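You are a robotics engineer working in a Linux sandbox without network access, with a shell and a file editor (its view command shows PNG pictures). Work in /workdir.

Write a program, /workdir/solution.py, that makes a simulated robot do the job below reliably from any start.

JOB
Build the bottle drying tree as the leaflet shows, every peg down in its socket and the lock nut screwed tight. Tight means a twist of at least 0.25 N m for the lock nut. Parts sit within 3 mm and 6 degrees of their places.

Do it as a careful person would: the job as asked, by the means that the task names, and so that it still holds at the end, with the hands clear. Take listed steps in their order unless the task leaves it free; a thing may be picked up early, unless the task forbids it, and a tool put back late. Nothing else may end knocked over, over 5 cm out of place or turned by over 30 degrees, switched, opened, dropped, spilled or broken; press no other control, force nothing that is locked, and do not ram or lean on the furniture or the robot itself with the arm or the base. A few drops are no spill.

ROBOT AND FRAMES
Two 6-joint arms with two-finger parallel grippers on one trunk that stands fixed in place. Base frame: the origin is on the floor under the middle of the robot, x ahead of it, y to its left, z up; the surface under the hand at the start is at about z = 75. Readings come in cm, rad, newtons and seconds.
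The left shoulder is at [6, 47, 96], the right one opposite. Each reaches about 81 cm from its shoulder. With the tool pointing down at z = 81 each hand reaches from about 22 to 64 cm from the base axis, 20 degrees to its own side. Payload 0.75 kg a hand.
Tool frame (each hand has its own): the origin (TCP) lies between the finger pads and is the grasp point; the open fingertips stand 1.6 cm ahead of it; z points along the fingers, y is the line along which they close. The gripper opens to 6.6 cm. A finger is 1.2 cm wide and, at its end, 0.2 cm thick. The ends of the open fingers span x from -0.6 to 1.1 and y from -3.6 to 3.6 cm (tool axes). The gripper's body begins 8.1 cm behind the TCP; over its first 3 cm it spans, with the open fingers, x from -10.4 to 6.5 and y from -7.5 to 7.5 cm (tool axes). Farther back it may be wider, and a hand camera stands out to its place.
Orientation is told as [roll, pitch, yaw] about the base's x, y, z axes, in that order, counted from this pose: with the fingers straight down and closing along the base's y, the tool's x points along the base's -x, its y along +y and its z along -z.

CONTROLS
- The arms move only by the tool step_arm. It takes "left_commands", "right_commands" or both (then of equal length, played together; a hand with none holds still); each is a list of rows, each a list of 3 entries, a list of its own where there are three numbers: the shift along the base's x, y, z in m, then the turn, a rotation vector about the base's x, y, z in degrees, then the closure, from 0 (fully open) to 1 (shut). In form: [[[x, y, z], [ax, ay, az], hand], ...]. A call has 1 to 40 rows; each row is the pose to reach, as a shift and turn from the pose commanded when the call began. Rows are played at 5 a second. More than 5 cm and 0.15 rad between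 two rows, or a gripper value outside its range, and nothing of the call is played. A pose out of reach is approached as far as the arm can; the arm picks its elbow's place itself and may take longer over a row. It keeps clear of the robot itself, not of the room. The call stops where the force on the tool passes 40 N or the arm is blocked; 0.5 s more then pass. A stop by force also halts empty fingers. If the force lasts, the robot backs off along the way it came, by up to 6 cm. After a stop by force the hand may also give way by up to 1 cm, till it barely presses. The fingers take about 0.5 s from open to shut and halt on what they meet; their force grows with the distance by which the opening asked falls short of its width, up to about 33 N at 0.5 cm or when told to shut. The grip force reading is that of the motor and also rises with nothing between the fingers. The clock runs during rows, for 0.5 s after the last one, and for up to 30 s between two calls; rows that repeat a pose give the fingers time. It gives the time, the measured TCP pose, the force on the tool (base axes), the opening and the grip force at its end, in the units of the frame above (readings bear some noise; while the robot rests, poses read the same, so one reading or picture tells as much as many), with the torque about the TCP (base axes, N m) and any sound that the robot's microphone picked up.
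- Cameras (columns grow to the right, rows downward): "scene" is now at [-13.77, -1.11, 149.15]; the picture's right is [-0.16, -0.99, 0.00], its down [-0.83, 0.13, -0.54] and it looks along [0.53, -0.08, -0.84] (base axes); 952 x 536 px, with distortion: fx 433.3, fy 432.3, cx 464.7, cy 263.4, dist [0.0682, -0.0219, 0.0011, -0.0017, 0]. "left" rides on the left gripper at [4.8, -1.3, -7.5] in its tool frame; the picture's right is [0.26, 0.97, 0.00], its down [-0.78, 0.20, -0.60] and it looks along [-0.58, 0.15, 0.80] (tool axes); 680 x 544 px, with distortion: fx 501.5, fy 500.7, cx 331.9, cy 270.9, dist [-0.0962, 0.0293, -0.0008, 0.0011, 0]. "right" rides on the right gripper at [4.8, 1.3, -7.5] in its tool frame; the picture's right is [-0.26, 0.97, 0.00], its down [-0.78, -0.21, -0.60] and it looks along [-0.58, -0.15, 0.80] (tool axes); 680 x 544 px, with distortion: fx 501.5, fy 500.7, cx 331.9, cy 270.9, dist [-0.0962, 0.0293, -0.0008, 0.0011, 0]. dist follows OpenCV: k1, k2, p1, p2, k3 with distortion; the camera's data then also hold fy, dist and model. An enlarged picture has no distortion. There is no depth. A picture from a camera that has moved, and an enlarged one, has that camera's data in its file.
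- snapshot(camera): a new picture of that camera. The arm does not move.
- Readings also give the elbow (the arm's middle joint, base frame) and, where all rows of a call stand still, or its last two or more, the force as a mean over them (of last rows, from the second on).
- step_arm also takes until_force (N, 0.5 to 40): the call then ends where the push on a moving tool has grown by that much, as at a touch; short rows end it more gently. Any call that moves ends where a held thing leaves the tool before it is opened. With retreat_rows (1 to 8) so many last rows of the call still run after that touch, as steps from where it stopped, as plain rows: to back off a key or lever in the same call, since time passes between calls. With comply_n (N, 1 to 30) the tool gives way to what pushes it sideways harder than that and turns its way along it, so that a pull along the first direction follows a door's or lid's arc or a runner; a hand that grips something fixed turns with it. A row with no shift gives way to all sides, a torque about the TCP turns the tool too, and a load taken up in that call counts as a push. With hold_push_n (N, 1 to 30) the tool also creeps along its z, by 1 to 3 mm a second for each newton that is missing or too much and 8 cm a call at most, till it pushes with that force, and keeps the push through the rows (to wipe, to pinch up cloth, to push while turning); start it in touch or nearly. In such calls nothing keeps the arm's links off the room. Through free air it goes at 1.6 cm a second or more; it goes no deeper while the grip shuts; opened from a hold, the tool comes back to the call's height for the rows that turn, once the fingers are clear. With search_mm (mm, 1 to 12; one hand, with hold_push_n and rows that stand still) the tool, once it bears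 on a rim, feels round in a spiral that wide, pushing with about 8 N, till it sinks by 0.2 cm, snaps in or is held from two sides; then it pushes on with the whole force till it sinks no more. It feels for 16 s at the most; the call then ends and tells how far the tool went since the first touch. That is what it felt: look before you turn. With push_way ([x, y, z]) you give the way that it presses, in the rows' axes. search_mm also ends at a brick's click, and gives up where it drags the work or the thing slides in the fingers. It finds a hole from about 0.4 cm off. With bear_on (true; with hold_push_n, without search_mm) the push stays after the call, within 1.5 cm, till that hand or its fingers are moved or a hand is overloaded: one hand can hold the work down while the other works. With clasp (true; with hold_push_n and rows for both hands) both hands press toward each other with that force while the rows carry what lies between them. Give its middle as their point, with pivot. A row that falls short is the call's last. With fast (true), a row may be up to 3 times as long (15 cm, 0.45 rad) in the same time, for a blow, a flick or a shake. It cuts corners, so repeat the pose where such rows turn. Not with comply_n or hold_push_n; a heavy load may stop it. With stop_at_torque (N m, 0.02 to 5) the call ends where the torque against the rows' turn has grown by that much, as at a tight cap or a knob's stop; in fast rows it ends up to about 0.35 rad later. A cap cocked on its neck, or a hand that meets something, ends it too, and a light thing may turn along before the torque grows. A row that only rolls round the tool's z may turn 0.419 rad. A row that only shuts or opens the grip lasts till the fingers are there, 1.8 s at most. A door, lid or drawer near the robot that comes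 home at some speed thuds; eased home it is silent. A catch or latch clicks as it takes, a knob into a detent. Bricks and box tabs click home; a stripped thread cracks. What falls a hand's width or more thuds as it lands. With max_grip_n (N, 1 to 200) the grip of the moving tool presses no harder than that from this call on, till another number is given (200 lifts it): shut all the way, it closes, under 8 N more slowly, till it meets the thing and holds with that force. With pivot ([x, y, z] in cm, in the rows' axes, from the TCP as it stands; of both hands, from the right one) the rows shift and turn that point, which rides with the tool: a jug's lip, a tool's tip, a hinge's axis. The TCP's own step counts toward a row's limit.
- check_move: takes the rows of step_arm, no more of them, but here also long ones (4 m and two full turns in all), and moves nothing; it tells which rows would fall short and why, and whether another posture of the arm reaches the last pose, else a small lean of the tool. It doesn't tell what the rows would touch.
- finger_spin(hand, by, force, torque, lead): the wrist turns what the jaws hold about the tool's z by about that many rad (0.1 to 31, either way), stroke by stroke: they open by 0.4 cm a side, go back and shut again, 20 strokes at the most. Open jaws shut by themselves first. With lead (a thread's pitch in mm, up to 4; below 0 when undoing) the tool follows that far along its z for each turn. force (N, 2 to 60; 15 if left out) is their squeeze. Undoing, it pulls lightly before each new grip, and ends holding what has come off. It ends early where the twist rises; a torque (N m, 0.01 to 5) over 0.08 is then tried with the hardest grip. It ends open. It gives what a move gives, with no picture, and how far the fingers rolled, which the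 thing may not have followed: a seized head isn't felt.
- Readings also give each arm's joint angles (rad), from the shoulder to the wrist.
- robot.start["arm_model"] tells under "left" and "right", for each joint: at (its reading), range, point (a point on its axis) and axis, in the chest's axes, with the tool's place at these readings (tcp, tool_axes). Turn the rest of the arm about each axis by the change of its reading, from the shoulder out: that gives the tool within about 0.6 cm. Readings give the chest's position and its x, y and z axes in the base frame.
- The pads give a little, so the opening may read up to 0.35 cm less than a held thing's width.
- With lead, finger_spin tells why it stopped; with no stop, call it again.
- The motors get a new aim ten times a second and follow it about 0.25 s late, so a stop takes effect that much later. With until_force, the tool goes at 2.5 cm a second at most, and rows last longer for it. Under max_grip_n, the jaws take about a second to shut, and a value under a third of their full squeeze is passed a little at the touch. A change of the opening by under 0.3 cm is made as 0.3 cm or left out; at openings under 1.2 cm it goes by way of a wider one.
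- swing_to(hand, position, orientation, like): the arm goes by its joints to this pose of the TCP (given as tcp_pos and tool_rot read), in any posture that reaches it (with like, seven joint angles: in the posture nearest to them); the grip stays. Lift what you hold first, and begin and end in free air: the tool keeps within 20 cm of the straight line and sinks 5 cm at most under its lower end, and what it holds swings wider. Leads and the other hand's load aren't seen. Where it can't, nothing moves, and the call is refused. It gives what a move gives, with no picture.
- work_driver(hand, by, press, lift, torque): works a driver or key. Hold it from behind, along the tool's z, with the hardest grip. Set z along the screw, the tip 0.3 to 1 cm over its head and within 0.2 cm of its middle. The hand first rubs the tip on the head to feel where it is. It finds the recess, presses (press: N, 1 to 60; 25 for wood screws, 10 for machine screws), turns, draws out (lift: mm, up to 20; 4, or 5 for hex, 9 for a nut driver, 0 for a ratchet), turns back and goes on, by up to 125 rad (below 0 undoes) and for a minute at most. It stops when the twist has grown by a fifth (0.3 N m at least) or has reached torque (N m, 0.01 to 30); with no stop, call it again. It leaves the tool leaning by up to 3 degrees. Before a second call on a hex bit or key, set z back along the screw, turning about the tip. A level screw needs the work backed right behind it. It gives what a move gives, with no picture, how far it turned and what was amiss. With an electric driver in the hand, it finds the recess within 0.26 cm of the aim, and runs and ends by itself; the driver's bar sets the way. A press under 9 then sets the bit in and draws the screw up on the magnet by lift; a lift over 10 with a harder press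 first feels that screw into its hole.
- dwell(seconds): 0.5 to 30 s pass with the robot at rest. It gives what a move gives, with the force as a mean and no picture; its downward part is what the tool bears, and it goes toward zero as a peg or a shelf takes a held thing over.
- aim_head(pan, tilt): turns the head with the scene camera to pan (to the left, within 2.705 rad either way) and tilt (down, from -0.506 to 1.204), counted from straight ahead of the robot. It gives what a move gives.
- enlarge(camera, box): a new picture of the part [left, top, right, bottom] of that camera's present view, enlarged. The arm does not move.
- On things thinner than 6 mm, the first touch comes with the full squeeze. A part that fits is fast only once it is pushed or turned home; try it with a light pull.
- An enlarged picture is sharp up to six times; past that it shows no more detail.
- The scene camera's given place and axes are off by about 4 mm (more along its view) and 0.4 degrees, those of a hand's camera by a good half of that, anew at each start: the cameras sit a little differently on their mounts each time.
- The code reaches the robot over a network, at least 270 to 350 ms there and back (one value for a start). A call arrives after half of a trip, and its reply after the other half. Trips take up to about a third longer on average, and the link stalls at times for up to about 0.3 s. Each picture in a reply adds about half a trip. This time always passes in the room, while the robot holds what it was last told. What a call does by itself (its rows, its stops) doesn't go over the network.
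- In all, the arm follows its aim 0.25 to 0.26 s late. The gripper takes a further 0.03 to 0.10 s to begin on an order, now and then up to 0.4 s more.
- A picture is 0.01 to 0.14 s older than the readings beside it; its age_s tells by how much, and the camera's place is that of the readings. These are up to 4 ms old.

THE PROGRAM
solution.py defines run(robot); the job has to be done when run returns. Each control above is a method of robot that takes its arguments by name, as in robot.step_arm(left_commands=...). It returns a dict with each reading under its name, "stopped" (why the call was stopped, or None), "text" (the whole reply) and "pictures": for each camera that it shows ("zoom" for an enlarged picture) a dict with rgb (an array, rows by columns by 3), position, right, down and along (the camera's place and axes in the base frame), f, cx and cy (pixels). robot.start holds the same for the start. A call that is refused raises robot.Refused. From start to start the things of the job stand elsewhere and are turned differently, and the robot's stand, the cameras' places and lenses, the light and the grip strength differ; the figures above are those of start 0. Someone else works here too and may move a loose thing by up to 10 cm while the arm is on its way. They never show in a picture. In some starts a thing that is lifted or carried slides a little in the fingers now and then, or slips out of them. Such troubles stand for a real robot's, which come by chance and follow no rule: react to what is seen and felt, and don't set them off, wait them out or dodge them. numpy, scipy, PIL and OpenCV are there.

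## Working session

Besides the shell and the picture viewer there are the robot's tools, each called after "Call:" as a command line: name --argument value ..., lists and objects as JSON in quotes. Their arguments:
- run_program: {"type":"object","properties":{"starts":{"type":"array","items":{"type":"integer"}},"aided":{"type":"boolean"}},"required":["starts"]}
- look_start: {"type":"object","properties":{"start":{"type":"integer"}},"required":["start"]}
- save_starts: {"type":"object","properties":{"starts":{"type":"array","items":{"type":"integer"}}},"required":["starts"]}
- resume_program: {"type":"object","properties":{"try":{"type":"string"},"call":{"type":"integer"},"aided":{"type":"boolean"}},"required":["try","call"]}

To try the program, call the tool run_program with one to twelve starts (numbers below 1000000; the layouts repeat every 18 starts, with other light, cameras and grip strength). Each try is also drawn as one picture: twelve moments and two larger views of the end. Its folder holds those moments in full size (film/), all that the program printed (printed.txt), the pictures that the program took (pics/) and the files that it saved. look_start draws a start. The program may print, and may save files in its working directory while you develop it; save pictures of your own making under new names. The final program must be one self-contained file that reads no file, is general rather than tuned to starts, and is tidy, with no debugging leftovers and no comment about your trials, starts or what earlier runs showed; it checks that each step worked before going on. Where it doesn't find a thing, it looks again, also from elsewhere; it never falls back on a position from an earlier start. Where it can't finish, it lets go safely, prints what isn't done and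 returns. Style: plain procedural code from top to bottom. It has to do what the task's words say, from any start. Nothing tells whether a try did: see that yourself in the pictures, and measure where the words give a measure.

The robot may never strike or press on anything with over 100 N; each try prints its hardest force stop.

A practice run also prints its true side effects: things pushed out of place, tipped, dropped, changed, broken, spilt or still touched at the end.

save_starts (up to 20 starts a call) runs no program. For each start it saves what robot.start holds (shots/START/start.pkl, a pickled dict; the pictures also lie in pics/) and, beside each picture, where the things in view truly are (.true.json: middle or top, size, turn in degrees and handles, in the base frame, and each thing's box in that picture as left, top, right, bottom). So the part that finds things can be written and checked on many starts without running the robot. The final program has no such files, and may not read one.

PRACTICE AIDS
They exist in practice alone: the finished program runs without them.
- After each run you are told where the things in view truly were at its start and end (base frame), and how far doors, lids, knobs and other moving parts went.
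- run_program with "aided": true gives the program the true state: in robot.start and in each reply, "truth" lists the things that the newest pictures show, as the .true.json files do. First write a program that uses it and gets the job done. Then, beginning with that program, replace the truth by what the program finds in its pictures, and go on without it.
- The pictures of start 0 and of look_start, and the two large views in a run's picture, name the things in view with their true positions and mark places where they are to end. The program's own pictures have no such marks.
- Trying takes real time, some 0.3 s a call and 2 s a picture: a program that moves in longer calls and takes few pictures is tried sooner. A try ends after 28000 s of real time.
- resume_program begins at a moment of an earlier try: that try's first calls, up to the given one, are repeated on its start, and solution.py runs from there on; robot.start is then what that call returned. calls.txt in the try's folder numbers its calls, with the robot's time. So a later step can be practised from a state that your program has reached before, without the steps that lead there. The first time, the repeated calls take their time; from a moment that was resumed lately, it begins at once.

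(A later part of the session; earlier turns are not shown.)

```bash
cd /workdir && cat src/00_head.py src/10_shapes.py src/15_arm_model.py src/18_belief.py
```

```text
"""Builds the bottle drying tree. Lengths are in cm, angles in rad, poses are 4 x 4 matrices."""
import functools
import itertools

import cv2
import numpy as np
from scipy.linalg import block_diag
from scipy.spatial import ConvexHull
from scipy.spatial.distance import cdist
from scipy.spatial.transform import Rotation

DEG = np.pi / 180
X, Y, Z = np.eye(3)


# ---------------------------------------------------------------- geometry

def unit(v):
    return np.asarray(v, float) / np.linalg.norm(v, axis=-1, keepdims=True)


def norm(v):
    return float(np.linalg.norm(v))


def rot(vector):
    return cv2.Rodrigues(np.asarray(vector, float))[0]


def rotvec(matrix):
    return Rotation.from_matrix(matrix[:3, :3]).as_rotvec()


def frame(position=(0, 0, 0), axes=np.eye(3)):
    pose = np.eye(4)
    pose[:3, :3], pose[:3, 3] = axes, position
    return pose


def spin(vector):
    return frame(axes=rot(vector))


def inv(pose):
    return frame(-pose[:3, 3] @ pose[:3, :3], pose[:3, :3].T)


def place(pose, points):
    return np.asarray(points, float) @ pose[:3, :3].T + pose[:3, 3]


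def nudge(pose, twist):
    """The pose shifted by twist[:3] and turned about its own origin by twist[3:], in base axes."""
    return frame(pose[:3, 3] + twist[:3], rot(twist[3:]) @ pose[:3, :3])


def twist_to(start, goal):
    return np.r_[goal[:3, 3] - start[:3, 3], rotvec(goal[:3, :3] @ start[:3, :3].T)]


def angle(a, b):
    return float(np.arccos(np.clip(unit(a) @ unit(b), -1, 1)))


def wrap(value, period=2 * np.pi):
    return (value + period / 2) % period - period / 2


def heading(vector):
    return float(np.arctan2(vector[1], vector[0]))


def turn_onto(a, b):
    """The least rotation that takes direction a to direction b."""
    axis = np.cross(a, b)
    return rot(axis / max(norm(axis), 1e-9) * angle(a, b))


# ---------------------------------------------------------------- the parts' shapes
# A shape holds edge samples (point, tangent and, on a tube's outline, its signed radius),
# convex solids (as planes) that hide what lies behind them, and balls to keep the hands off.

SIZE = dict(hub_r=2.0, hub_h=4.6, ring_r=1.85, ring_h=2.0, hole=1.03,
            lean=35 * DEG, mouth_out=4.0, mouth_up=2.91, socket_len=2.7, socket_r=0.95, bore_r=0.76,
            peg_r=0.6, tray_r=11.17, rim=0.4, rim_h=2.0, floor_h=0.55, collar_r=2.6, collar_h=2.0,
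            post=1.0, post_h=21.4, bevel=0.25, stud_r=0.47, stud_h=23.1,
            nut_r=2.25, nut_h=2.97, neck_r=1.67, neck_h=1.67, nut_bevel=0.3,
            rack_h=1.9, board_x=26.0, board_y=38.0, board_h=1.2)
PEG_LENGTH = {"long": 11.5, "short": 8.0}
FACES = 14


def circle(centre, axis, radius, count):
    turn = np.arange(count) * 2 * np.pi / count
    flat = np.c_[np.cos(turn), np.sin(turn), np.zeros(count)]
    return centre + radius * flat @ turn_onto(Z, axis).T


def hull(points):
    """The planes of the points' convex hull, padded to a common count."""
    planes = np.unique(ConvexHull(points).equations.round(5), axis=0)
    return planes[np.minimum(np.arange(FACES + 2), len(planes) - 1)]


def line_edges(a, b, step, radius=0.0):
    count = max(2, round(norm(np.subtract(b, a)) / step))
    share = (np.arange(count)[:, None] + 0.5) / count
    return np.c_[a + share * np.subtract(b, a), np.tile([*unit(np.subtract(b, a)), radius, step], (count, 1))]


def loop_edges(corners, step):
    return np.vstack([line_edges(a, b, step) for a, b in zip(corners, np.roll(corners, 1, 0))])


def circle_edges(centre, axis, radius, step):
    points = circle(centre, axis, radius, round(2 * np.pi * radius / step))
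    return np.c_[points, unit(np.cross(axis, points - centre)), np.tile([0, step], (len(points), 1))]


def make_shape(edges=(), solids=(), balls=()):
    return {"edges": np.vstack([np.zeros((0, 8)), *edges]),
            "solids": np.reshape(solids, (-1, FACES + 2, 4)),
            "balls": np.vstack([np.zeros((0, 4)), *balls])}


def join(*shapes):
    return {key: np.concatenate([shape[key] for shape in shapes]) for key in shapes[0]}


def moved(shape, pose):
    edges, solids, balls = (shape[key].copy() for key in ("edges", "solids", "balls"))
    edges[:, :3], edges[:, 3:6] = place(pose, edges[:, :3]), edges[:, 3:6] @ pose[:3, :3].T
    solids[..., :3] = solids[..., :3] @ pose[:3, :3].T
    solids[..., 3] -= solids[..., :3] @ pose[:3, 3]
    balls[:, :3] = place(pose, balls[:, :3])
    return {"edges": edges, "solids": solids, "balls": balls}


def tube(low, high, radius, step=0.25, ends=(True, True)):
    """An upright cylinder between two heights."""
    edges = [line_edges(low * Z, high * Z, step, side * radius) for side in (-1, 1)]
    edges += [circle_edges(z * Z, Z, radius, step) for z, shown in zip((low, high), ends) if shown]
    solid = hull(np.vstack([circle(z * Z, Z, radius, FACES) for z in (low, high)]))
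    ball = min(radius, 0.6, (high - low) / 2)
    heights = np.linspace(low + ball, high - ball, max(2, round((high - low) / 0.7)))
    rings = [circle(z * Z, Z, radius - ball, max(1, round(8 * (radius - ball)))) for z in heights]
    return make_shape(edges, [solid], [np.c_[ring, np.full(len(ring), ball)] for ring in rings])


def square(half, z):
    return np.array([[half, half, z], [-half, half, z], [-half, -half, z], [half, -half, z]])


def sleeve(radius, height):
    """A spacer ring or a hub's body; the origin is in the middle of its underside."""
    holes = [loop_edges(square(SIZE["hole"], z), 0.15) for z in (0.05, height - 0.03)]
    bow = np.linspace(-1, 1, 6) * np.arccos(SIZE["hole"] / radius)
    wall = np.array([[radius * np.cos(turn), radius * np.sin(turn), z] for turn in bow for z in (0.08, height - 0.03)])
    walls = [hull(place(spin(Z * turn * DEG), wall)) for turn in (0, 90, 180, 270)]
    return join(dict(tube(0.08, height - 0.03, radius), solids=np.array(walls)), make_shape(holes))


def socket_pose(colour, index):
    """A socket's mouth on its hub, with z pointing out of it."""
    turn = spin(Z * (index * 90 + (45 if colour == "green" else 0)) * DEG)
    return turn @ frame([SIZE["mouth_out"], 0, SIZE["mouth_up"]], rot(Y * SIZE["lean"]))


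def hub_shape(colour):
    socket = join(tube(-SIZE["socket_len"], 0, SIZE["socket_r"], 0.2),
                  make_shape([circle_edges(0 * Z, Z, SIZE["bore_r"], 0.15)]))
    return join(sleeve(SIZE["hub_r"], SIZE["hub_h"]), *[moved(socket, socket_pose(colour, i)) for i in range(4)])


def ring_shape():
    return sleeve(SIZE["ring_r"], SIZE["ring_h"])


def peg_shape(length):
    """A peg; the origin is in the middle of its lower end."""
    return tube(0.1, length - 0.1, SIZE["peg_r"], 0.25)


def nut_shape():
    top, neck, radius, bevel = (SIZE[key] for key in ("nut_h", "neck_h", "nut_r", "nut_bevel"))
    return join(tube(0, neck, SIZE["neck_r"], ends=(True, False)), tube(neck, top - bevel, radius),
                make_shape([circle_edges(top * Z, Z, radius - bevel, 0.25)]))


def base_shape():
    """The tray with its square post; the origin is in the middle of its underside."""
    radius, rim, half, top, bevel = (SIZE[key] for key in ("tray_r", "rim_h", "post", "post_h", "bevel"))
    foot, shoulder, crown = square(half, SIZE["collar_h"]), square(half, top), square(half - bevel, top + bevel)
    edges = [circle_edges(z * Z, Z, r, 0.7) for z, r in ((0.13, radius), (rim, radius), (rim, radius - SIZE["rim"]))]
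    edges += [line_edges(a, b, 0.35) for a, b in zip(foot, shoulder)]
    edges += [loop_edges(foot, 0.25), loop_edges(shoulder, 0.15)]
    wall = np.c_[circle((rim - 0.4) * Z, Z, radius - 0.3, 90), np.full(90, 0.4)]
    post = np.c_[np.linspace(SIZE["collar_h"] * Z, (top - 1) * Z, 24), np.full(24, 1.4 * half)]
    floor = hull(np.vstack([circle(z * Z, Z, radius, FACES) for z in (0, SIZE["floor_h"])]))
    return join(make_shape(edges, [floor, hull(np.vstack([foot, shoulder, crown]))], [wall, post]),
                tube(SIZE["floor_h"], SIZE["collar_h"] - 0.28, SIZE["collar_r"], 0.3),
                tube(top + bevel, SIZE["stud_h"], SIZE["stud_r"], 0.2, (False, True)))


def box_corners(xs, ys, zs):
    return np.array([[x, y, z] for x in xs for y in ys for z in zs], float)


def slab(half_x, half_y, low, high, step):
    """A box about the z axis, with balls along its upper edges."""
    loops = [square(1.0, z) * [half_x, half_y, 1] for z in (low, high)]
    ball = min((high - low) / 2, 0.6)
    rim = loop_edges(square(1.0, high - ball) * [half_x - ball, half_y - ball, 1], 1.2)[:, :3]
    return make_shape([loop_edges(loop, step) for loop in loops], [hull(np.vstack(loops))], [np.c_[rim, np.full(len(rim), ball)]])


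def rack_holes(kind):
    return [np.array([x, y, 0]) for x in ((-2.75, 2.75) if kind == "long" else (0,)) for y in (-6.6, -2.2, 2.2, 6.6)]


def rack_shape(kind):
    return slab(4.35 if kind == "long" else 1.55, 8.5, 0, SIZE["rack_h"], 0.5)


def leaflet_shape():
    """The sheet, leaning back; the origin is in the middle of its foot."""
    grid = np.array([[x, y, -0.8, 0.8] for x in np.linspace(-14.5, 14.5, 15) for y in np.linspace(-20.5, 20.5, 21)])
    sheet = join(slab(14.85, 21, -0.3, 0, 1.2), make_shape(balls=[grid]))
    return moved(sheet, spin(-Y * 61 * DEG) @ frame([14.85, 0, 0]))


def gripper_blocks(hand, width):
    """The corners of the gripper's convex blocks in its tool frame; the fingers come first."""
    blocks = []
    for side in (-1, 1):
        tip = box_corners((-0.6, 0.6), side * (width / 2 + np.array([0, 0.2])), [1.6])
        heel = box_corners((-3.0, 2.7), side * (width / 2 + np.array([0.5, 2.6])), [-4.9, -7.5])
        blocks.append(np.vstack([tip, heel]))
    lens = 1.3 * SIDE[hand]
    return blocks + [box_corners((-3.0, 2.7), (-7.5, 7.5), (-7.4, -10.5)),
                     box_corners((-4.3, 1.8), (-2.5, 2.5), (-8.1, -22)),
                     box_corners((-11.8, -4), (-2.2, 2.2), (-9, -13.8)),
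                     box_corners((2.7, 5.9), (lens - 1, lens + 1), (-6.7, -8.9))]



# ---------------------------------------------------------------- the arms' model

SIDE = {"left": -1, "right": 1}
UPPER, BEND, FORE, HAND = 30.585, 0.196, 30.0, 19.98
LOWEST = np.array([-2.9, -1.7, 0.48, -2.95, 0.28, -2.95])
HIGHEST = np.array([2.9, 1.17, 2.75, 2.95, 2.1, 2.95])
TOOL_DOWN = np.diag([-1.0, 1.0, -1.0])


def shoulder(hand):
    return np.array([6.0, -47.0 * SIDE[hand], 96.0])


def links(hand, joints):
    """The tool's pose, and each joint's axis and a point on it."""
    swing = rot(Z * SIDE[hand] * joints[0])
    fore = swing @ rot(Y * (joints[1] + joints[2]))
    rolled = fore @ rot(Z * SIDE[hand] * joints[3])
    axes = rolled @ rot(Y * joints[4]) @ rot(Z * SIDE[hand] * joints[5])
    elbow = shoulder(hand) + UPPER * (swing @ rot(Y * (joints[1] + BEND)))[:, 2]
    wrist = elbow + FORE * fore[:, 2]
    ways = [SIDE[hand] * Z, swing[:, 1], swing[:, 1], SIDE[hand] * fore[:, 2], rolled[:, 1], SIDE[hand] * axes[:, 2]]
    return frame(wrist + HAND * axes[:, 2], axes), np.array(ways), np.array([shoulder(hand)] * 2 + [elbow] + [wrist] * 3)


def forward(hand, joints):
    return links(hand, joints)[0]


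def backward(hand, pose):
    """The joint angles for a tool pose, with the elbow up and the wrist bent forward."""
    wrist = pose[:3, 3] - HAND * pose[:3, 2] - shoulder(hand)
    bend = np.arccos(np.clip((wrist @ wrist - UPPER ** 2 - FORE ** 2) / (2 * UPPER * FORE), -1, 1))
    lift = np.arctan2(norm(wrist[:2]), wrist[2]) - np.arctan2(FORE * np.sin(bend), UPPER + FORE * np.cos(bend))
    rest = (rot(Z * heading(wrist)) @ rot(Y * (lift + bend))).T @ pose[:3, :3]
    return np.array([SIDE[hand] * heading(wrist), lift - BEND, bend + BEND, SIDE[hand] * heading(rest[:, 2]),
                     np.arccos(np.clip(rest[2, 2], -1, 1)), SIDE[hand] * np.arctan2(rest[2, 1], -rest[2, 0])])


def tool_axes(azimuth, tilt):
    """The fingers point down, lifted by tilt toward the azimuth, and close level; the camera is below."""
    return rot(Z * azimuth) @ rot(Y * (np.pi - tilt))


def weight_torques(hand, joints):
    """How hard the arm's own weight turns each joint, in N m."""
    tool, ways, points = links(hand, joints)
    masses = np.array([0.8, 0.6, 1.0])
    middles = np.array([(points[1] + points[2]) / 2, (points[2] + points[3]) / 2, points[3] + 9 * tool[:3, 2]])
    return np.array([0.0981 * masses[first:] @ np.cross(middles[first:] - point, -Z) @ way
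                     for first, way, point in zip((0, 0, 1, 2, 2, 2), ways, points)])


def give(hand, joints, force, point):
    """How far each joint yields to a force, in N, at a point of the tool."""
    tool, ways, points = links(hand, joints)
    return np.array([6, 3.9, 2, 6, 7, 20]) * (np.cross(ways, place(tool, point) - points) @ force) / 1e5


def friction_lag(hand, joints, ways):
    """How far each joint's aim has to lie from the joint to keep it going this way (+1 or -1)."""
    torques = weight_torques(hand, joints)
    sag = -torques * [0, 3.4, 1.7, 5, 6, 0]
    drag = np.array([2.3, 7.8, 7.8, 1.8, 2.6, 2.0]) + np.abs(torques) * [0, 1.6, 0, 0, 0, 0]
    return (sag + ways * drag) / 1000


# ---------------------------------------------------------------- what is believed
# One Kalman filter holds the arms' joint errors, the cameras' mounts and the poses of all things.
# An item has six numbers in it: a shift and a turn from its anchor, which rides on its parent.

def doubt(shift, turn, pivot=np.eye(4)):
    """A pose's covariance from its errors along (cm) and about (degrees) the axes of a frame on it."""
    axes = pivot[:3, :3]
    both = np.block([[axes, np.cross(pivot[:3, 3], axes.T).T], [0 * axes, axes]])
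    return both @ np.diag(np.r_[np.ones(3) * shift, np.ones(3) * turn * DEG] ** 2) @ both.T


def new_slot(job, cov):
    count = len(job["mean"])
    job["mean"], job["cov"] = np.r_[job["mean"], np.zeros(6)], block_diag(job["cov"], cov)
    return slice(count, count + 6)


def clear_slot(job, slot, cov):
    job["mean"][slot], job["cov"][slot], job["cov"][:, slot] = 0, 0, 0
    job["cov"][slot, slot] = cov


def new_item(job, parent, anchor, cov, **fields):
    return dict(fields, parent=parent, anchor=anchor, slot=new_slot(job, cov))


def attach(job, item, parent, pose, cov):
    """Starts the item anew at this pose, riding on the parent."""
    item.update(parent=parent, anchor=inv(pose_of(job, parent)) @ pose)
    clear_slot(job, item["slot"], cov)


def loosen(job, item, cov):
    job["cov"][item["slot"], item["slot"]] += cov


def joint_error(job, arm):
    return job["mean"][arm["offset"]] + job["mean"][arm["wobble"]]


def joints_of(job, arm):
    return arm["read"] + joint_error(job, arm)


def pose_of(job, item):
    if item is None:
        return np.eye(4)
    if "hand" in item:
        return forward(item["hand"], joints_of(job, item))
    twist = job["mean"][item["slot"]]
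    return pose_of(job, item["parent"]) @ item["anchor"] @ frame(twist[:3], rot(twist[3:]))


def screws(job, item):
    """How the item moves (at the base's origin, and its turn) with each of the filter's numbers."""
    if item is None:
        return np.zeros((6, len(job["mean"])))
    if "hand" in item:
        motion = screws(job, None)
        _, ways, points = links(item["hand"], joints_of(job, item))
        motion[:, item["offset"]] = motion[:, item["wobble"]] = np.c_[np.cross(points, ways), ways].T
        return motion
    motion = screws(job, item["parent"])
    ways = (pose_of(job, item["parent"]) @ item["anchor"])[:3, :3].T
    motion[:, item["slot"]] = np.block([[ways, 0 * ways], [np.cross(pose_of(job, item)[:3, 3], ways), ways]]).T
    return motion


def scatter(job, item, other, point):
    """The error to expect, along each base axis, between two items at a point."""
    motion = screws(job, item) - screws(job, other)
    motion = motion[:3] + np.cross(motion[3:].T, point).T
    return np.sqrt(np.diag(motion @ job["cov"] @ motion.T))
```

```bash
cd /workdir && cat src/20_vision.py
```

```text
# ---------------------------------------------------------------- fitting shapes to pictures

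def told_pose(picture):
    left, _, right = np.linalg.svd(np.array([picture["right"], picture["down"], picture["along"]]).T)
    return frame(picture["position"], left @ right)


def make_view(job, camera, picture):
    """A picture as seen from the camera's mount, with the solids of the arms that stand in the way."""
    rgb = np.asarray(picture["rgb"])
    return {"camera": camera, "rgb": rgb,
            "soft": cv2.GaussianBlur(rgb.astype(np.float32), (0, 0), 0.9),
            "focal": np.array([picture["f"], picture.get("fy", picture["f"])]),
            "centre": np.array([picture["cx"], picture["cy"]]),
            "dist": np.array(picture.get("dist", np.zeros(5)), float),
            "screens": np.concatenate([arm_solids(job, arm, camera["parent"] is arm) for arm in job["arms"].values()]),
            "pose": pose_of(job, camera)}


def arm_solids(job, arm, fingers_only):
    tool, _, points = links(arm["hand"], joints_of(job, arm))
    blocks = [place(tool, block) for block in gripper_blocks(arm["hand"], arm["width"])]
    for a, b in zip(points[1:3], points[2:4]):
        blocks.append(np.vstack([circle(end, unit(b - a), 4, 6) for end in (a, b)]))
    return np.array([hull(block) for block in (blocks[:2] if fingers_only else blocks)])


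def project(view, points):
    """The points' pixels and depths."""
    local = place(inv(view["pose"]), np.atleast_2d(points))
    depth = np.maximum(local[:, 2], 1e-3)
    x, y = np.clip(local[:, :2] / depth[:, None], -1.8, 1.8).T
    k1, k2, p1, p2, k3 = view["dist"]
    r2 = x * x + y * y
    gain = 1 + k1 * r2 + k2 * r2 ** 2 + k3 * r2 ** 3
    bent = np.c_[x * gain + 2 * p1 * x * y + p2 * (r2 + 2 * x * x), y * gain + 2 * p2 * x * y + p1 * (r2 + 2 * y * y)]
    return bent * view["focal"] + view["centre"], depth


def sight_line(view, pixel):
    matrix = np.array([[view["focal"][0], 0, view["centre"][0]], [0, view["focal"][1], view["centre"][1]], Z])
    flat = cv2.undistortPoints(np.array([[pixel]], float), matrix, view["dist"])[0, 0]
    return view["pose"][:3, :3] @ unit([*flat, 1])


def at_height(view, pixel, z):
    eye, way = view["pose"][:3, 3], sight_line(view, pixel)
    return eye + way * (z - eye[2]) / way[2]


def inside(view, pixels, border=4):
    return np.all((pixels > border) & (pixels < np.array(view["rgb"].shape[1::-1]) - 1 - border), axis=-1)


def hidden(points, eye, solids):
    """Which points have a solid between them and the eye."""
    near = np.einsum("spk,nk->snp", solids[..., :3], points) + solids[:, None, :, 3] + 0.02
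    far = (solids[..., :3] @ eye + solids[..., 3] + 0.02)[:, None]
    cross = near / np.where(np.abs(near - far) < 1e-9, 1e-9, near - far)
    enter = np.where(near > far, cross, 0).max(2, initial=0)
    leave = np.where(near <= far, cross, 1).min(2, initial=1)
    return np.any(enter < leave, axis=0)


def outline(view, shape, pose, keep=slice(None)):
    """A shape's edge samples in the view: points, pixels, normals, depths and lengths in pixels."""
    edges = shape["edges"][keep]
    points, along, radius = place(pose, edges[:, :3]), edges[:, 3:6] @ pose[:3, :3].T, edges[:, 6:7]
    to_eye = view["pose"][:3, 3] - points
    to_eye -= along * np.sum(to_eye * along, 1, keepdims=True)
    reach = np.linalg.norm(to_eye, axis=1, keepdims=True) + 1e-9
    cosine = np.minimum(np.abs(radius) / reach, 1)
    points = points + (np.abs(radius) * cosine * to_eye + radius * np.sqrt(1 - cosine ** 2) * np.cross(along, to_eye)) / reach
    pixels, depth = project(view, points)
    run = (project(view, points + 0.01 * along)[0] - pixels) * 100
    length = np.linalg.norm(run, axis=1) + 1e-9
    return points, pixels, run[:, ::-1] * [1, -1] / length[:, None], depth, length * edges[:, 7]


def in_front(job, view, thing):
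    """The solids that may hide some of the thing: its own, the arms' and those of things in line with it."""
    eye, solids, cones = view["pose"][:3, 3], [view["screens"]], []
    others = [thing] + [other for other in job["things"] if other is not thing]
    if thing["parent"] is not None and "shape" in thing["parent"]:
        others.append(thing["parent"])
    for other in others:
        pose, points = pose_of(job, other), other["shape"]["edges"][:, :3]
        middle, size = place(pose, points.mean(0)) - eye, np.linalg.norm(points - points.mean(0), axis=1).max() + 1
        cones.append((middle, np.arcsin(min(1, size / norm(middle)))))
        if angle(middle, cones[0][0]) < cones[-1][1] + cones[0][1]:
            solids.append(moved(other["shape"], pose)["solids"])
    return np.concatenate(solids)


def shown(job, view, thing):
    """The numbers of the thing's edge samples that the view shows; black doesn't show before the black arms."""
    points, pixels, _, depth, _ = outline(view, thing["shape"], pose_of(job, thing))
    keep, eye = np.flatnonzero(inside(view, pixels) & (depth > 2)), view["pose"][:3, 3]
    if COLOUR.get(thing["kind"]) == "black":
        inner = np.linalg.norm(thing["shape"]["edges"][keep, :2], axis=1) < 1.5
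        keep = keep[inner & (thing["shape"]["edges"][keep, 6] == 0) | ~hidden(3 * points[keep] - 2 * eye, eye, view["screens"])]
    return keep[~hidden(points[keep], eye, in_front(job, view, thing))] if len(keep) else keep


def pixel_pull(view, points, pixels, ways, depth):
    """How far each pixel goes along its way as its point is moved by a screw."""
    pull = np.c_[ways * view["focal"], -np.sum(ways * (pixels - view["centre"]), 1)] / depth[:, None]
    pull = pull @ view["pose"][:3, :3].T
    return np.c_[pull, np.cross(points, pull)]


def sample(image, pixels):
    pixels = pixels.astype(np.float32)
    return cv2.remap(image, pixels[..., 0], pixels[..., 1], cv2.INTER_LINEAR, borderMode=cv2.BORDER_REPLICATE)


def seek_edges(view, pixels, normals, spread):
    """For each sample: how far along its normal the likeliest edge lies, and how clear it is (0 to 1)."""
    half = int(2.5 * spread) + 3
    steps = np.arange(-half, half + 1.0)
    line = pixels[:, None] + steps[:, None] * normals[:, None]
    across = (normals[:, ::-1] * [1.5, -1.5])[:, None]
    middle, before, after = (sample(view["soft"], line + side * across) for side in (0, -1, 1))
    light = cv2.blur(middle.mean(2), (9, 1))[:, 1:-1] + 25
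    profile = (middle + before + after) / 3
    slope = np.linalg.norm(profile[:, 2:] - profile[:, :-2], axis=2) / light
    slant = np.linalg.norm(after - before, axis=2)[:, 1:-1] / light
    centre, left, right = slope[:, 1:-1], slope[:, :-2], slope[:, 2:]
    clear = np.clip(centre - 0.8 * slant[:, 1:-1] - 0.03, 0, None)
    clear = np.where((centre >= left) & (centre > right), clear / (clear + 0.1), 0)
    best = np.argmax(clear * np.exp(-0.5 * (steps[2:-2] / spread) ** 2), axis=1)
    at = np.arange(len(best)), best
    shift = 0.5 * (right[at] - left[at]) / np.maximum(2 * centre[at] - left[at] - right[at], 1e-6)
    return steps[2:-2][best] + np.clip(shift, -0.5, 0.5), clear[at]


def edge_maps(view):
    """For eight directions of an edge's normal, how much each pixel looks like such an edge; at half size."""
    if "maps" not in view:
        light = cv2.blur(view["soft"].mean(2), (9, 9))[..., None] + 25
        du, dv = (cv2.Sobel(view["soft"], -1, *order, scale=0.25) / light for order in ((1, 0), (0, 1)))
        uu, uv, vv = (du * du).sum(2), (du * dv).sum(2), (dv * dv).sum(2)
        maps = []
        for turn in np.arange(8) * np.pi / 8:
            c, s = np.float32(np.cos(turn)), np.float32(np.sin(turn))
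            across = np.sqrt(np.maximum(c * c * uu + 2 * c * s * uv + s * s * vv, 0))
            along = np.sqrt(np.maximum(uu + vv - across ** 2, 0))
            edge = (across - 1.5 * along).clip(-0.1, None) / (across + along + 0.15)
            maps.append(cv2.GaussianBlur(edge, (0, 0), 1.8)[::2, ::2])
        view["maps"] = np.array(maps)
    return view["maps"]


def follow(job, views):
    for view in views:
        view["pose"] = pose_of(job, view["camera"])


def search(job, view, things, cov):
    """Tries the things' outlines wherever the doubt lets them be, and moves the belief to the best place.

    Gives the score there and the doubt that is left."""
    samples = []
    for thing in things:
        points, pixels, normals, depth, length = outline(view, thing["shape"], pose_of(job, thing), shown(job, view, thing))
        motion = screws(job, thing) - screws(job, view["camera"])
        pulls = np.stack([pixel_pull(view, points, pixels, way + 0 * pixels, depth) @ motion for way in np.eye(2)], 1)
        samples.append((pixels, normals, length, pulls))
    pixels, normals, length, pulls = (np.concatenate(part) for part in zip(*samples))
    if len(pixels) < 8:
        return 0.0, cov
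    few = np.searchsorted(np.cumsum(length), (np.arange(200) + 0.5) / 200 * length.sum())
    pixels, normals, pulls = pixels[few], normals[few], pulls[few]
    spread = pulls @ np.linalg.cholesky(cov)
    common, own = spread.mean(0), spread - spread.mean(0)
    wander = common @ common.T + 4 * np.eye(2)
    reach = int(min(1.6 * np.sqrt(np.linalg.eigvalsh(wander)[1]), 70))
    bend = np.sqrt(np.mean(np.sum(np.einsum("nk,nkm->nm", normals, own) ** 2, 1)))
    draws = np.random.default_rng(0).normal(size=(int(min(1 + bend ** 3 / 4, 200)), own.shape[2]))
    draws[0] = 0
    shifts = 2 * np.stack(np.mgrid[-reach:reach + 1, -reach:reach + 1][::-1], -1)
    odds = np.float32(-0.004 * np.einsum("vui,ij,vuj->vu", shifts, np.linalg.inv(wander), shifts))
    maps = np.pad(edge_maps(view), ((0, 0), (reach, reach), (reach, reach)))
    bins = np.round(np.arctan2(normals[:, 1], normals[:, 0]) * 8 / np.pi).astype(int) % 8
    best, gaps = -1.0, None
    for draw in draws:
        bent, scores = pixels + own @ draw, np.zeros_like(odds)
        seen = inside(view, bent, 1)
        for (u, v), way in zip(np.round(bent[seen] / 2).astype(int), bins[seen]):
            scores += maps[way, v:v + 2 * reach + 1, u:u + 2 * reach + 1]
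        scores = scores / len(bins) + odds
        if scores.max() > best:
            best, gaps = float(scores.max()), bent - pixels + shifts.reshape(-1, 2)[scores.argmax()]
    rows = np.einsum("nk,nkm->nm", normals, pulls) / 20
    gain = np.linalg.solve(rows @ cov @ rows.T + np.eye(len(rows)), rows @ cov).T
    job["mean"] = job["mean"] + gain @ np.sum(gaps * normals, 1) / 20
    cov = cov - gain @ rows @ cov
    return best, (cov + cov.T) / 2


def refine(job, views, things, prior):
    """Draws the things' edges onto the nearest ones in the views; gives the doubt that is left.

    Each thing gets its "seen", the length of its edges in view, and its "match", the share of them that were met."""
    stiff = np.linalg.inv(job["cov"])
    for turn, spread in enumerate((5, 4, 3, 2, 1.5, 1.2)):
        follow(job, views)
        if turn % 3 == 0:
            pairs = [(view, thing, keep) for view in views for thing in things for keep in [shown(job, view, thing)] if len(keep)]
        terms = []
        for view, thing, keep in pairs:
            points, pixels, normals, depth, length = outline(view, thing["shape"], pose_of(job, thing), keep)
            terms.append((screws(job, thing) - screws(job, view["camera"]), pixel_pull(view, points, pixels, normals, depth),
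                          length, *seek_edges(view, pixels, normals, spread)))
        step = np.zeros(len(prior))
        for _ in range(4):
            total, pull = stiff.copy(), stiff @ (prior - job["mean"])
            for motion, rows, length, gap, clear in terms:
                miss = (gap - rows @ (motion @ step)) / (0.6 * spread)
                trust = clear * np.minimum(length / 15, 1) / (1 + miss ** 2) ** 2 / (0.6 * spread) ** 2
                total += motion.T @ (rows.T @ (rows * trust[:, None])) @ motion
                pull += motion.T @ (rows.T @ (gap * trust))
            step = np.linalg.solve(total, pull)
        job["mean"] = job["mean"] + step
    for thing in things:
        mine = [term[2:] for term, pair in zip(terms, pairs) if pair[1] is thing]
        thing["seen"] = sum(length.sum() for length, _, _ in mine)
        met = sum(length @ (np.minimum(clear * 2, 1) * (np.abs(gap) < 1.8)) for length, gap, clear in mine)
        thing["match"] = met / max(thing["seen"], 1)
    cov = np.linalg.inv(total)
    return (cov + cov.T) / 2


def agreement(things):
    return sum(thing["match"] * thing["seen"] for thing in things) / max(1, sum(thing["seen"] for thing in things))


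def fit(job, views, groups, start=None):
    """Finds the belief under which the edges of the things meet those in the views.

    The groups of things are searched for one after the other. The filter stays as it is till the result is adopted."""
    prior, cov = job["mean"], job["cov"]
    job["mean"] = prior if start is None else start
    for view in views:
        for group in groups:
            follow(job, views)
            cov = search(job, view, group, cov)[1]
    cov = refine(job, views, [thing for group in groups for thing in group], prior)
    mean, job["mean"] = job["mean"], prior
    follow(job, views)
    return {"mean": mean, "cov": cov, "surprise": (mean - prior) @ np.linalg.solve(job["cov"], mean - prior)}


def adopt(job, result):
    job["mean"], job["cov"] = result["mean"], result["cov"]
```

```bash
cd /workdir && cat src/25_finding.py src/30_motion.py
```

```text
# ---------------------------------------------------------------- finding the things

BOARD_TOP = 76.2
SHAPES = {"base": base_shape(), "ring": ring_shape(), "red": hub_shape("red"), "green": hub_shape("green"),
          "nut": nut_shape(), "long": peg_shape(PEG_LENGTH["long"]), "short": peg_shape(PEG_LENGTH["short"]),
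          "long rack": rack_shape("long"), "short rack": rack_shape("short"), "leaflet": leaflet_shape(),
          "board": slab(SIZE["board_x"], SIZE["board_y"], -SIZE["board_h"], 0, 1.5)}
COLOUR = {"base": "red", "ring": "black", "red": "red", "green": "green", "nut": "black", "long": "white", "short": "blue"}
NAME = {"base": "base", "ring": "spacer ring", "red": "red hub", "green": "green hub", "nut": "lock nut",
        "long": "long peg", "short": "short peg"}
RADIUS = {"base": 9.0, "ring": 1.9, "red": 3.2, "green": 3.2, "nut": 2.3, "long": 6.0, "short": 4.0}
MIDDLE = {"base": 1.0, "ring": 1.0, "red": 2.3, "green": 2.3, "nut": 1.8, "long": 6.5, "short": 5.0}


def is_part(thing):
    return thing["kind"] in COLOUR


def rides_on(item, other):
    return item is not None and (item is other or rides_on(item.get("parent"), other))


def group_of(job, thing):
    """The thing and all that rides on it."""
    return [other for other in job["all"] if rides_on(other, thing) and not other["lost"]]


def set_lost(job, thing, lost):
    """Keeps the list of the things whose places are known."""
    thing["lost"] = lost
    missing = [other for other in job["all"] if other["lost"]]
    job["things"] = [other for other in job["all"] if not any(rides_on(other, gone) for gone in missing)]


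def new_thing(job, kind, parent=None, anchor=np.eye(4), cov=doubt(1, 1), lost=True):
    thing = new_item(job, parent, anchor, cov, kind=kind, shape=SHAPES[kind], placed=False, lost=lost, haunts=[])
    job["all"].append(thing)
    return thing


def new_things(job):
    job["board"] = new_thing(job, "board", None, frame(BOARD_TOP * Z), doubt([0.01, 0.01, 0.3], 0.05))
    for kind in ("base", "leaflet", "nut"):
        job[kind] = new_thing(job, kind)
    for kind in ("ring", "ring", "ring", "red", "red", "green"):
        new_thing(job, kind)
    for kind in PEG_LENGTH:
        rack = new_thing(job, kind + " rack")
        for hole in rack_holes(kind):
            new_thing(job, kind, rack, frame(hole), doubt(0.03, [0.4, 0.4, 0.01]), False)


def scale_of(view):
    """The pixels to a cm on the board, in the middle of the view."""
    middle = at_height(view, np.array(view["rgb"].shape[1::-1]) / 2, BOARD_TOP)
    return view["focal"][0] / np.clip(project(view, middle)[1][0], 10, 150)


def colour_mask(view, colour):
    if colour not in view:
        red, green, blue = np.moveaxis(view["soft"] + 6, 2, 0)
        small = cv2.medianBlur(cv2.resize(view["rgb"], None, fx=0.125, fy=0.125, interpolation=cv2.INTER_AREA), 21)
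        around = cv2.resize(small, red.shape[::-1]).astype(np.float32) + 6
        wide = np.ones((int(2.2 * scale_of(view)) | 1,) * 2)
        view[colour] = np.float32({
            "red": red - green - 2 * np.abs(green - blue) > 0.25 * red,
            "green": green > 1.2 * np.maximum(red, blue),
            "blue": blue > 1.25 * np.maximum(red, green),
            "white": (blue > 1.2 * cv2.morphologyEx(blue, cv2.MORPH_OPEN, wide)) & (blue > 0.5 * red) & (blue < 1.3 * red),
            "black": (red < 0.55 * around[..., 0]) & (red < 1.6 * blue) & (np.maximum(green, blue) < 1.6 * red)}[colour])
    return view[colour]


def colour_share(job, view, thing):
    """The share of the thing's body that has its colour in the view."""
    points = place(pose_of(job, thing), thing["shape"]["balls"][:, :3])
    pixels = project(view, points)[0]
    others = [moved(other["shape"], pose_of(job, other))["solids"] for other in job["things"] if other is not thing]
    seen = inside(view, pixels) & ~hidden(points, view["pose"][:3, 3], np.concatenate([view["screens"], *others]))
    return float(sample(colour_mask(view, COLOUR[thing["kind"]]), pixels[seen, None]).mean()) if seen.any() else 0.0


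def blobs(view, kind, least):
    """Where on the board there is a patch of about the kind's colour and size, and how clear it is."""
    height, reach = BOARD_TOP + MIDDLE[kind], RADIUS[kind] * scale_of(view)
    mask = cv2.resize(colour_mask(view, COLOUR[kind]), None, fx=0.25, fy=0.25, interpolation=cv2.INTER_AREA)
    level = cv2.GaussianBlur(mask, (0, 0), reach / 7) - 0.8 * cv2.GaussianBlur(mask, (0, 0), reach / 2.5)
    tops = (level == cv2.dilate(level, np.ones((5, 5)))) & (level > least)
    found = []
    for v, u in np.argwhere(tops):
        pixel = np.array([u, v]) * 4 + 1.5
        point = at_height(view, pixel, height)
        if inside(view, pixel, reach / 2) and sight_line(view, pixel)[2] < 0 and 18 < point[0] < 85 and abs(point[1]) < 70:
            found.append((level[v, u], point * [1, 1, 0] + BOARD_TOP * Z))
    return found


def board_margin(job, points):
    """How far points lie within the board's outline."""
    local = np.abs(place(inv(pose_of(job, job["board"])), points))
    return np.minimum(SIZE["board_x"] - local[..., 0], SIZE["board_y"] - local[..., 1])


def rests(job, thing, point):
    """The ways in which a thing may stand about a point: poses with their doubts."""
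    board, kind, riders = pose_of(job, job["board"]), thing["kind"], [one for one in job["all"] if one["parent"] is thing]
    local = place(inv(board), point) * [1, 1, 0]
    if kind == "base":
        yaws = np.arange(0, 360 if riders else 90, 15) * DEG
        return [(board @ frame(local, rot(Z * yaw)), doubt([1.5, 1.5, 0.02], [0.1, 0.1, 6])) for yaw in yaws]
    if "rack" in kind:
        middle = frame(-np.mean([peg["anchor"][:3, 3] for peg in riders], axis=0))
        return [(board @ frame(local, rot(Z * yaw * DEG)) @ middle, doubt([2.5, 3, 0.02], [0.1, 0.1, 3])) for yaw in range(0, 360, 10)]
    yaws = [0.0] if kind == "nut" else np.arange(0, 90, 15) * DEG
    turn, margin = (0.5, 0.5, 1 if kind == "nut" else 6), board_margin(job, point)
    ways = [(frame(local, rot(Z * yaw)), doubt([0.7, 0.7, 0.03], turn)) for yaw in yaws if margin > -1.5]
    if margin < 2:
        out = np.sign(local) * (X if SIZE["board_x"] - abs(local[0]) < SIZE["board_y"] - abs(local[1]) else Y)
        ways += [(frame(local - sink * Z, rot(np.cross(Z, out) * tilt * DEG) @ rot(Z * yaw)), doubt([0.8, 0.8, 0.4], 6))
                 for sink, tilt in ((1.2, 0), (0.8, 13), (0.5, 25)) for yaw in yaws]
    return [(board @ pose, cov) for pose, cov in ways]


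def judge(job, view, group):
    """How well the edges and colours of a fitted group agree with the view, less for a part sunk into the board."""
    parts = [thing for thing in group if is_part(thing) and thing["seen"] > 0]
    if not parts:
        return agreement(group) * (not any(map(is_part, group)))
    seen = [part["seen"] for part in parts]
    colour = np.average([colour_share(job, view, part) for part in parts], weights=seen)
    balls = moved(group[0]["shape"], pose_of(job, group[0]))["balls"]
    sunk = np.minimum(pose_of(job, job["board"])[2, 3] - balls[:, 2], board_margin(job, balls[:, :3])) + balls[:, 3]
    return agreement(parts) * min(1, 0.3 + colour) * (sum(seen) > 100) - 0.4 * max(0, sunk.max() - 0.3)


def best_of(job, view, thing, parent, ways, tries=3):
    """The best of some poses for a lost thing, fitted to the view: its score, the pose to begin from and its doubt."""
    attach(job, thing, parent, *ways[0])
    set_lost(job, thing, False)
    group, tried, fitted = group_of(job, thing), [], []
    for pose, cov in ways:
        attach(job, thing, parent, pose, cov)
        mean = job["mean"].copy()
        follow(job, [view])
        tried.append((search(job, view, group, job["cov"])[0], len(tried), pose_of(job, thing), cov))
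        job["mean"] = mean
    for _, _, pose, cov in sorted(tried, reverse=True)[:tries]:
        attach(job, thing, parent, pose, cov)
        result, mean = fit(job, [view], [group]), job["mean"]
        job["mean"] = result["mean"]
        fitted.append((judge(job, view, group) - 0.003 * result["surprise"], len(fitted), pose_of(job, thing), cov))
        job["mean"] = mean
    set_lost(job, thing, True)
    score, _, pose, cov = max(fitted)
    return score, pose, cov


def fix(job, views, thing, parent, pose, cov):
    attach(job, thing, parent, pose, cov)
    set_lost(job, thing, False)
    adopt(job, fit(job, views, [group_of(job, thing)]))


def view_of(views, point):
    """The view that has the point farthest within its borders."""
    def room(view):
        pixel = project(view, point)[0][0]
        return min(*pixel, *(np.array(view["rgb"].shape[1::-1]) - pixel))
    return max(views, key=room)


def spots(views, kind):
    """The patches of all views, the clearest first."""
    points, least = [], {"base": 0.3, "long": 0.04, "short": 0.04}.get(kind, 0.2)
    for _, point in sorted((blob for view in views for blob in blobs(view, kind, least)), key=lambda blob: -blob[0]):
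        if all(norm(point - other) > 1.5 for other in points):
            points.append(point)
    return points


def taken(job, point, room):
    """Whether a point of the board lies under a known part, or behind the leaflet."""
    leaflet = moved(SHAPES["leaflet"], pose_of(job, job["leaflet"]))["solids"]
    if not job["leaflet"]["lost"] and hidden((point + 2 * Z)[None], job["overview"]["pose"][:3, 3], leaflet)[0]:
        return True
    return any(norm(point[:2] - pose_of(job, thing)[:2, 3]) < room + {"base": 10, "red": 2.5, "green": 2.5}.get(thing["kind"], 1)
               for thing in job["things"] if is_part(thing))


def haunt(job, parent, pose, placed=False):
    """A place at which to look for a thing if it gets lost."""
    return parent, inv(pose_of(job, parent)) @ pose, placed


def mislay(job, thing):
    thing["haunts"] = [haunt(job, thing["parent"], pose_of(job, thing))]
    set_lost(job, thing, True)


def find_at_haunts(job, views, thing):
    """Looks for a lost thing where it was last, and for one that slipped, where it came from or was going."""
    for parent, local, placed in thing["haunts"]:
        if any(parent is other for other in job["things"]):
            pose, cov = pose_of(job, parent) @ local, doubt([0.3, 0.3, 0.02], [0.2, 0.2, 3])
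            score, pose, cov = best_of(job, view_of(views, pose[:3, 3]), thing, parent, [(pose, cov)])
            if score > 0.6:
                fix(job, views, thing, parent, pose, cov)
                thing["placed"] = placed
                return


def find_at_patches(job, views, things, enough):
    """Looks for lost things among the patches of their colours."""
    finds = []
    for kind, thing in {thing["kind"]: thing for thing in things}.items():
        wanted = sum(other["kind"] == kind for other in things)
        for point in spots(views, kind.split()[0]):
            on_table = job["board"]["lost"] or max(board_margin(job, point + side * Y) for side in (-10, 0, 10)) > -2.5
            if on_table and not taken(job, point, 1) and sum(find[0] > 0.75 and find[3] == kind for find in finds) < wanted:
                finds.append((*best_of(job, view_of(views, point), thing, job["board"], rests(job, thing, point)), kind))
    for score, pose, cov, kind in sorted(finds, key=lambda find: -find[0]):
        thing = next((thing for thing in things if thing["lost"] and thing["kind"] == kind), None)
        if thing is not None and score > enough and not taken(job, pose[:3, 3], 1.5):
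            fix(job, views, thing, job["board"], pose, cov)


def is_needed(job, thing):
    return is_part(thing) or "rack" in thing["kind"] and any(peg["parent"] is thing for peg in job["all"])


def missing(job):
    return [thing for thing in job["all"] if thing["lost"] and is_needed(job, thing)]


def find_lost(job, views, enough):
    for kinds in (["base"], ["long rack"], ["short rack"], COLOUR):
        for thing in missing(job):
            if thing["kind"] in kinds:
                find_at_haunts(job, views, thing)
        find_at_patches(job, views, [thing for thing in missing(job) if thing["kind"] in kinds], enough)


def find_board(job):
    """Finds the board under the base, and the leaflet behind it."""
    view, base, board, stand = job["overview"], job["base"], job["board"], pose_of(job, job["base"])
    set_lost(job, base, True)
    ways = [(frame([*stand[:2, 3], BOARD_TOP], rot(Z * yaw * DEG)) @ frame([ahead, 0, 0]), doubt([0.8, 1.5, 0.3], [0.05, 0.05, 2]))
            for yaw in (-8, -4, 0, 4, 8) for ahead in range(1, 14, 2)]
    fix(job, [view], board, None, *best_of(job, view, board, None, ways, 10)[1:])
    ways = [(pose_of(job, board) @ frame([6.5, 0, 0], rot(Z * yaw * DEG)), doubt([2, 3, 0.1], [0.1, 2, 3])) for yaw in (-8, 0, 8)]
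    fix(job, [view], job["leaflet"], board, *best_of(job, view, job["leaflet"], board, ways)[1:])


# ---------------------------------------------------------------- moving the arms
# Joint angles are the true ones unless they are called "read" or "aim".

WOBBLE = np.diag(np.array([0.001, 0.0015, 0.0015, 0.002, 0.002, 0.002]) ** 2)
OPENING = 6.6


class Trouble(Exception):
    """A step has not worked."""


def check(condition, trouble):
    if not condition:
        raise Trouble(trouble)


def read_pose(reply, hand):
    return frame(reply[hand + "_tcp_pos"], Rotation.from_euler("xyz", reply[hand + "_tool_rot"]).as_matrix() @ TOOL_DOWN)


def take_in(job, reply):
    for hand, arm in job["arms"].items():
        read = backward(hand, read_pose(reply, hand))
        if np.abs(read - arm["read"]).max() > 0.05:
            clear_slot(job, arm["wobble"], WOBBLE)
        else:
            job["cov"][arm["wobble"], arm["wobble"]] += np.diag(np.minimum(np.abs(read - arm["read"]), 0.0005) ** 2)
        arm.update(read=read, width=reply[hand + "_grip_width"])
    job["reply"] = reply
    return reply


def new_job(robot):
    job = {"robot": robot, "mean": np.zeros(0), "cov": np.zeros((0, 0)), "all": [], "things": [], "arms": {}, "cameras": {},
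           "tight": False}
    for hand in SIDE:
        arm = job["arms"][hand] = {
            "hand": hand, "read": np.zeros(6), "aim": None, "ways": np.ones(6), "lag": np.zeros((2, 6)), "closure": 0.0,
            "calibrated": False,
            "offset": new_slot(job, np.diag((np.array([1, 1, 1, 3, 3, 3]) * DEG) ** 2)), "wobble": new_slot(job, WOBBLE)}
        mount = inv(read_pose(robot.start, hand)) @ told_pose(robot.start["pictures"][hand])
        job["cameras"][hand] = new_item(job, arm, mount, doubt(0.15, 0.25))
    job["cameras"]["scene"] = new_item(job, None, np.eye(4), doubt([0.35, 0.35, 0.6], 0.4))
    take_in(job, robot.start)
    new_things(job)
    return job


def look(job, name, around=None, radius=0.0):
    """A view of that camera; given a point, an enlarged one that reaches by the radius round it."""
    camera = job["cameras"][name]
    if around is None:
        return make_view(job, camera, job["robot"].snapshot(camera=name)["pictures"][name])
    whole = job["overview"]
    follow(job, [whole])
    pixel, depth = project(whole, around)
    size = np.array(whole["rgb"].shape[1::-1])
    half = size / 2 * np.clip(2 * radius * whole["focal"][1] / depth[0] / size[1], 1 / 6, 1)
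    middle = np.clip(pixel[0], half, size - half)
    box = [int(value) for value in (*(middle - half), *(middle + half))]
    return make_view(job, camera, job["robot"].enlarge(camera=name, box=box)["pictures"]["zoom"])


def aim_head(job, pan, tilt):
    take_in(job, job["robot"].aim_head(pan=pan, tilt=tilt))
    picture, camera = job["robot"].snapshot(camera="scene")["pictures"]["scene"], job["cameras"]["scene"]
    camera["anchor"] = told_pose(picture)
    job["overview"] = make_view(job, camera, picture)


def aim_for(job, arm, joints, ways):
    learnt = np.where(ways > 0, arm["lag"][0], arm["lag"][1])
    return joints - joint_error(job, arm) + friction_lag(arm["hand"], joints, ways) + learnt


def swing(job, arm, joints):
    """Goes through free air by the robot's own planning, after which the arm's aim is known."""
    arm["ways"] = np.where(joints > joints_of(job, arm), 1.0, -1.0)
    aim = aim_for(job, arm, joints, arm["ways"])
    pose = forward(arm["hand"], aim)
    take_in(job, job["robot"].swing_to(
        hand=arm["hand"], position=pose[:3, 3].tolist(), like=np.insert(aim, 2, 0).tolist(),
        orientation=Rotation.from_matrix(pose[:3, :3] @ TOOL_DOWN).as_euler("xyz").tolist()))
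    arm["aim"] = aim


def play(job, arm, aims, **options):
    """Plays joint aims as rows, with more rows between those that lie too far apart."""
    hand, rows = arm["hand"], []
    for start, end in zip([arm["aim"], *aims], aims):
        step = twist_to(forward(hand, start), forward(hand, end))
        count = int(max(norm(step[:3]) / 4.4, norm(step[3:]) / 0.135)) + 1
        rows += list(np.linspace(start, end, count + 1)[1:])
    for batch in np.array_split(rows, (len(rows) - 1) // 40 + 1):
        twists = [twist_to(forward(hand, arm["aim"]), forward(hand, aim)) for aim in batch]
        commands = [[(twist[:3] / 100).tolist(), (twist[3:] / DEG).tolist(), arm["closure"]] for twist in twists]
        reply = take_in(job, job["robot"].step_arm(**{hand + "_commands": commands}, **options))
        arm["aim"] = batch[-1]
        if reply["stopped"]:
            arm["aim"] = arm["read"].copy()
            raise Trouble(f"the {hand} arm was stopped: {reply['stopped']}")


def glide(job, arm, path, free=True, rest=1, **options):
    """Follows joint angles, one set a row, leading each joint by its friction. In free air it learns that lead."""
    aims, last, moving = [], joints_of(job, arm), np.zeros(6, bool)
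    for joints in path:
        going = np.abs(joints - last) > 0.0012
        arm["ways"] = np.where(going, np.sign(joints - last), arm["ways"])
        last, moving = np.where(going, joints, last), moving | going
        aims.append(np.where(moving, aim_for(job, arm, joints, arm["ways"]), arm["aim"]))
    play(job, arm, aims + aims[-1:] * rest, **options)
    if free:
        miss = np.clip(path[-1] - joints_of(job, arm), -0.01, 0.01) * moving
        arm["lag"] += 0.7 * miss * [arm["ways"] > 0, arm["ways"] < 0]


def line(job, arm, goal, pace=0.6, start=None):
    """The joint angles along a straight way to a pose, pace cm a row."""
    start = pose_of(job, arm) if start is None else start
    twist = twist_to(start, goal)
    count = int(max(norm(twist[:3]), 25 * norm(twist[3:])) / pace) + 1
    return [backward(arm["hand"], nudge(start, twist * (i + 1) / count)) for i in range(count)]


def go(job, arm, goal, pace=0.6, **options):
    glide(job, arm, line(job, arm, goal, pace), **options)


def bear(job, arm, poses, forces, point, **options):
    """Follows tool poses, one a row, while a point of the tool exerts a force (N, along the base's axes)."""
    path = [backward(arm["hand"], pose) for pose in poses]
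    forces = np.broadcast_to(forces, (len(path), 3))
    glide(job, arm, [joints + give(arm["hand"], joints, force, point) for joints, force in zip(path, forces)], False, **options)


def settle(job, arm, goal, within=0.1, point=(0, 0, 0), tries=6):
    """Corrects the arm till a point of the tool is that near to where the goal has it; gives the miss."""
    for attempt in range(tries + 1):
        pose = pose_of(job, arm)
        miss = max(norm(place(pose, point) - place(goal, point)), 8 * norm(twist_to(pose, goal)[3:]))
        if miss < within or attempt == tries:
            return miss
        glide(job, arm, line(job, arm, goal, 1.0))


def set_grip(job, arm, width, **options):
    arm["closure"] = float(np.clip(1 - width / OPENING, 0, 1))
    play(job, arm, [arm["aim"]] * 2, **options)
```

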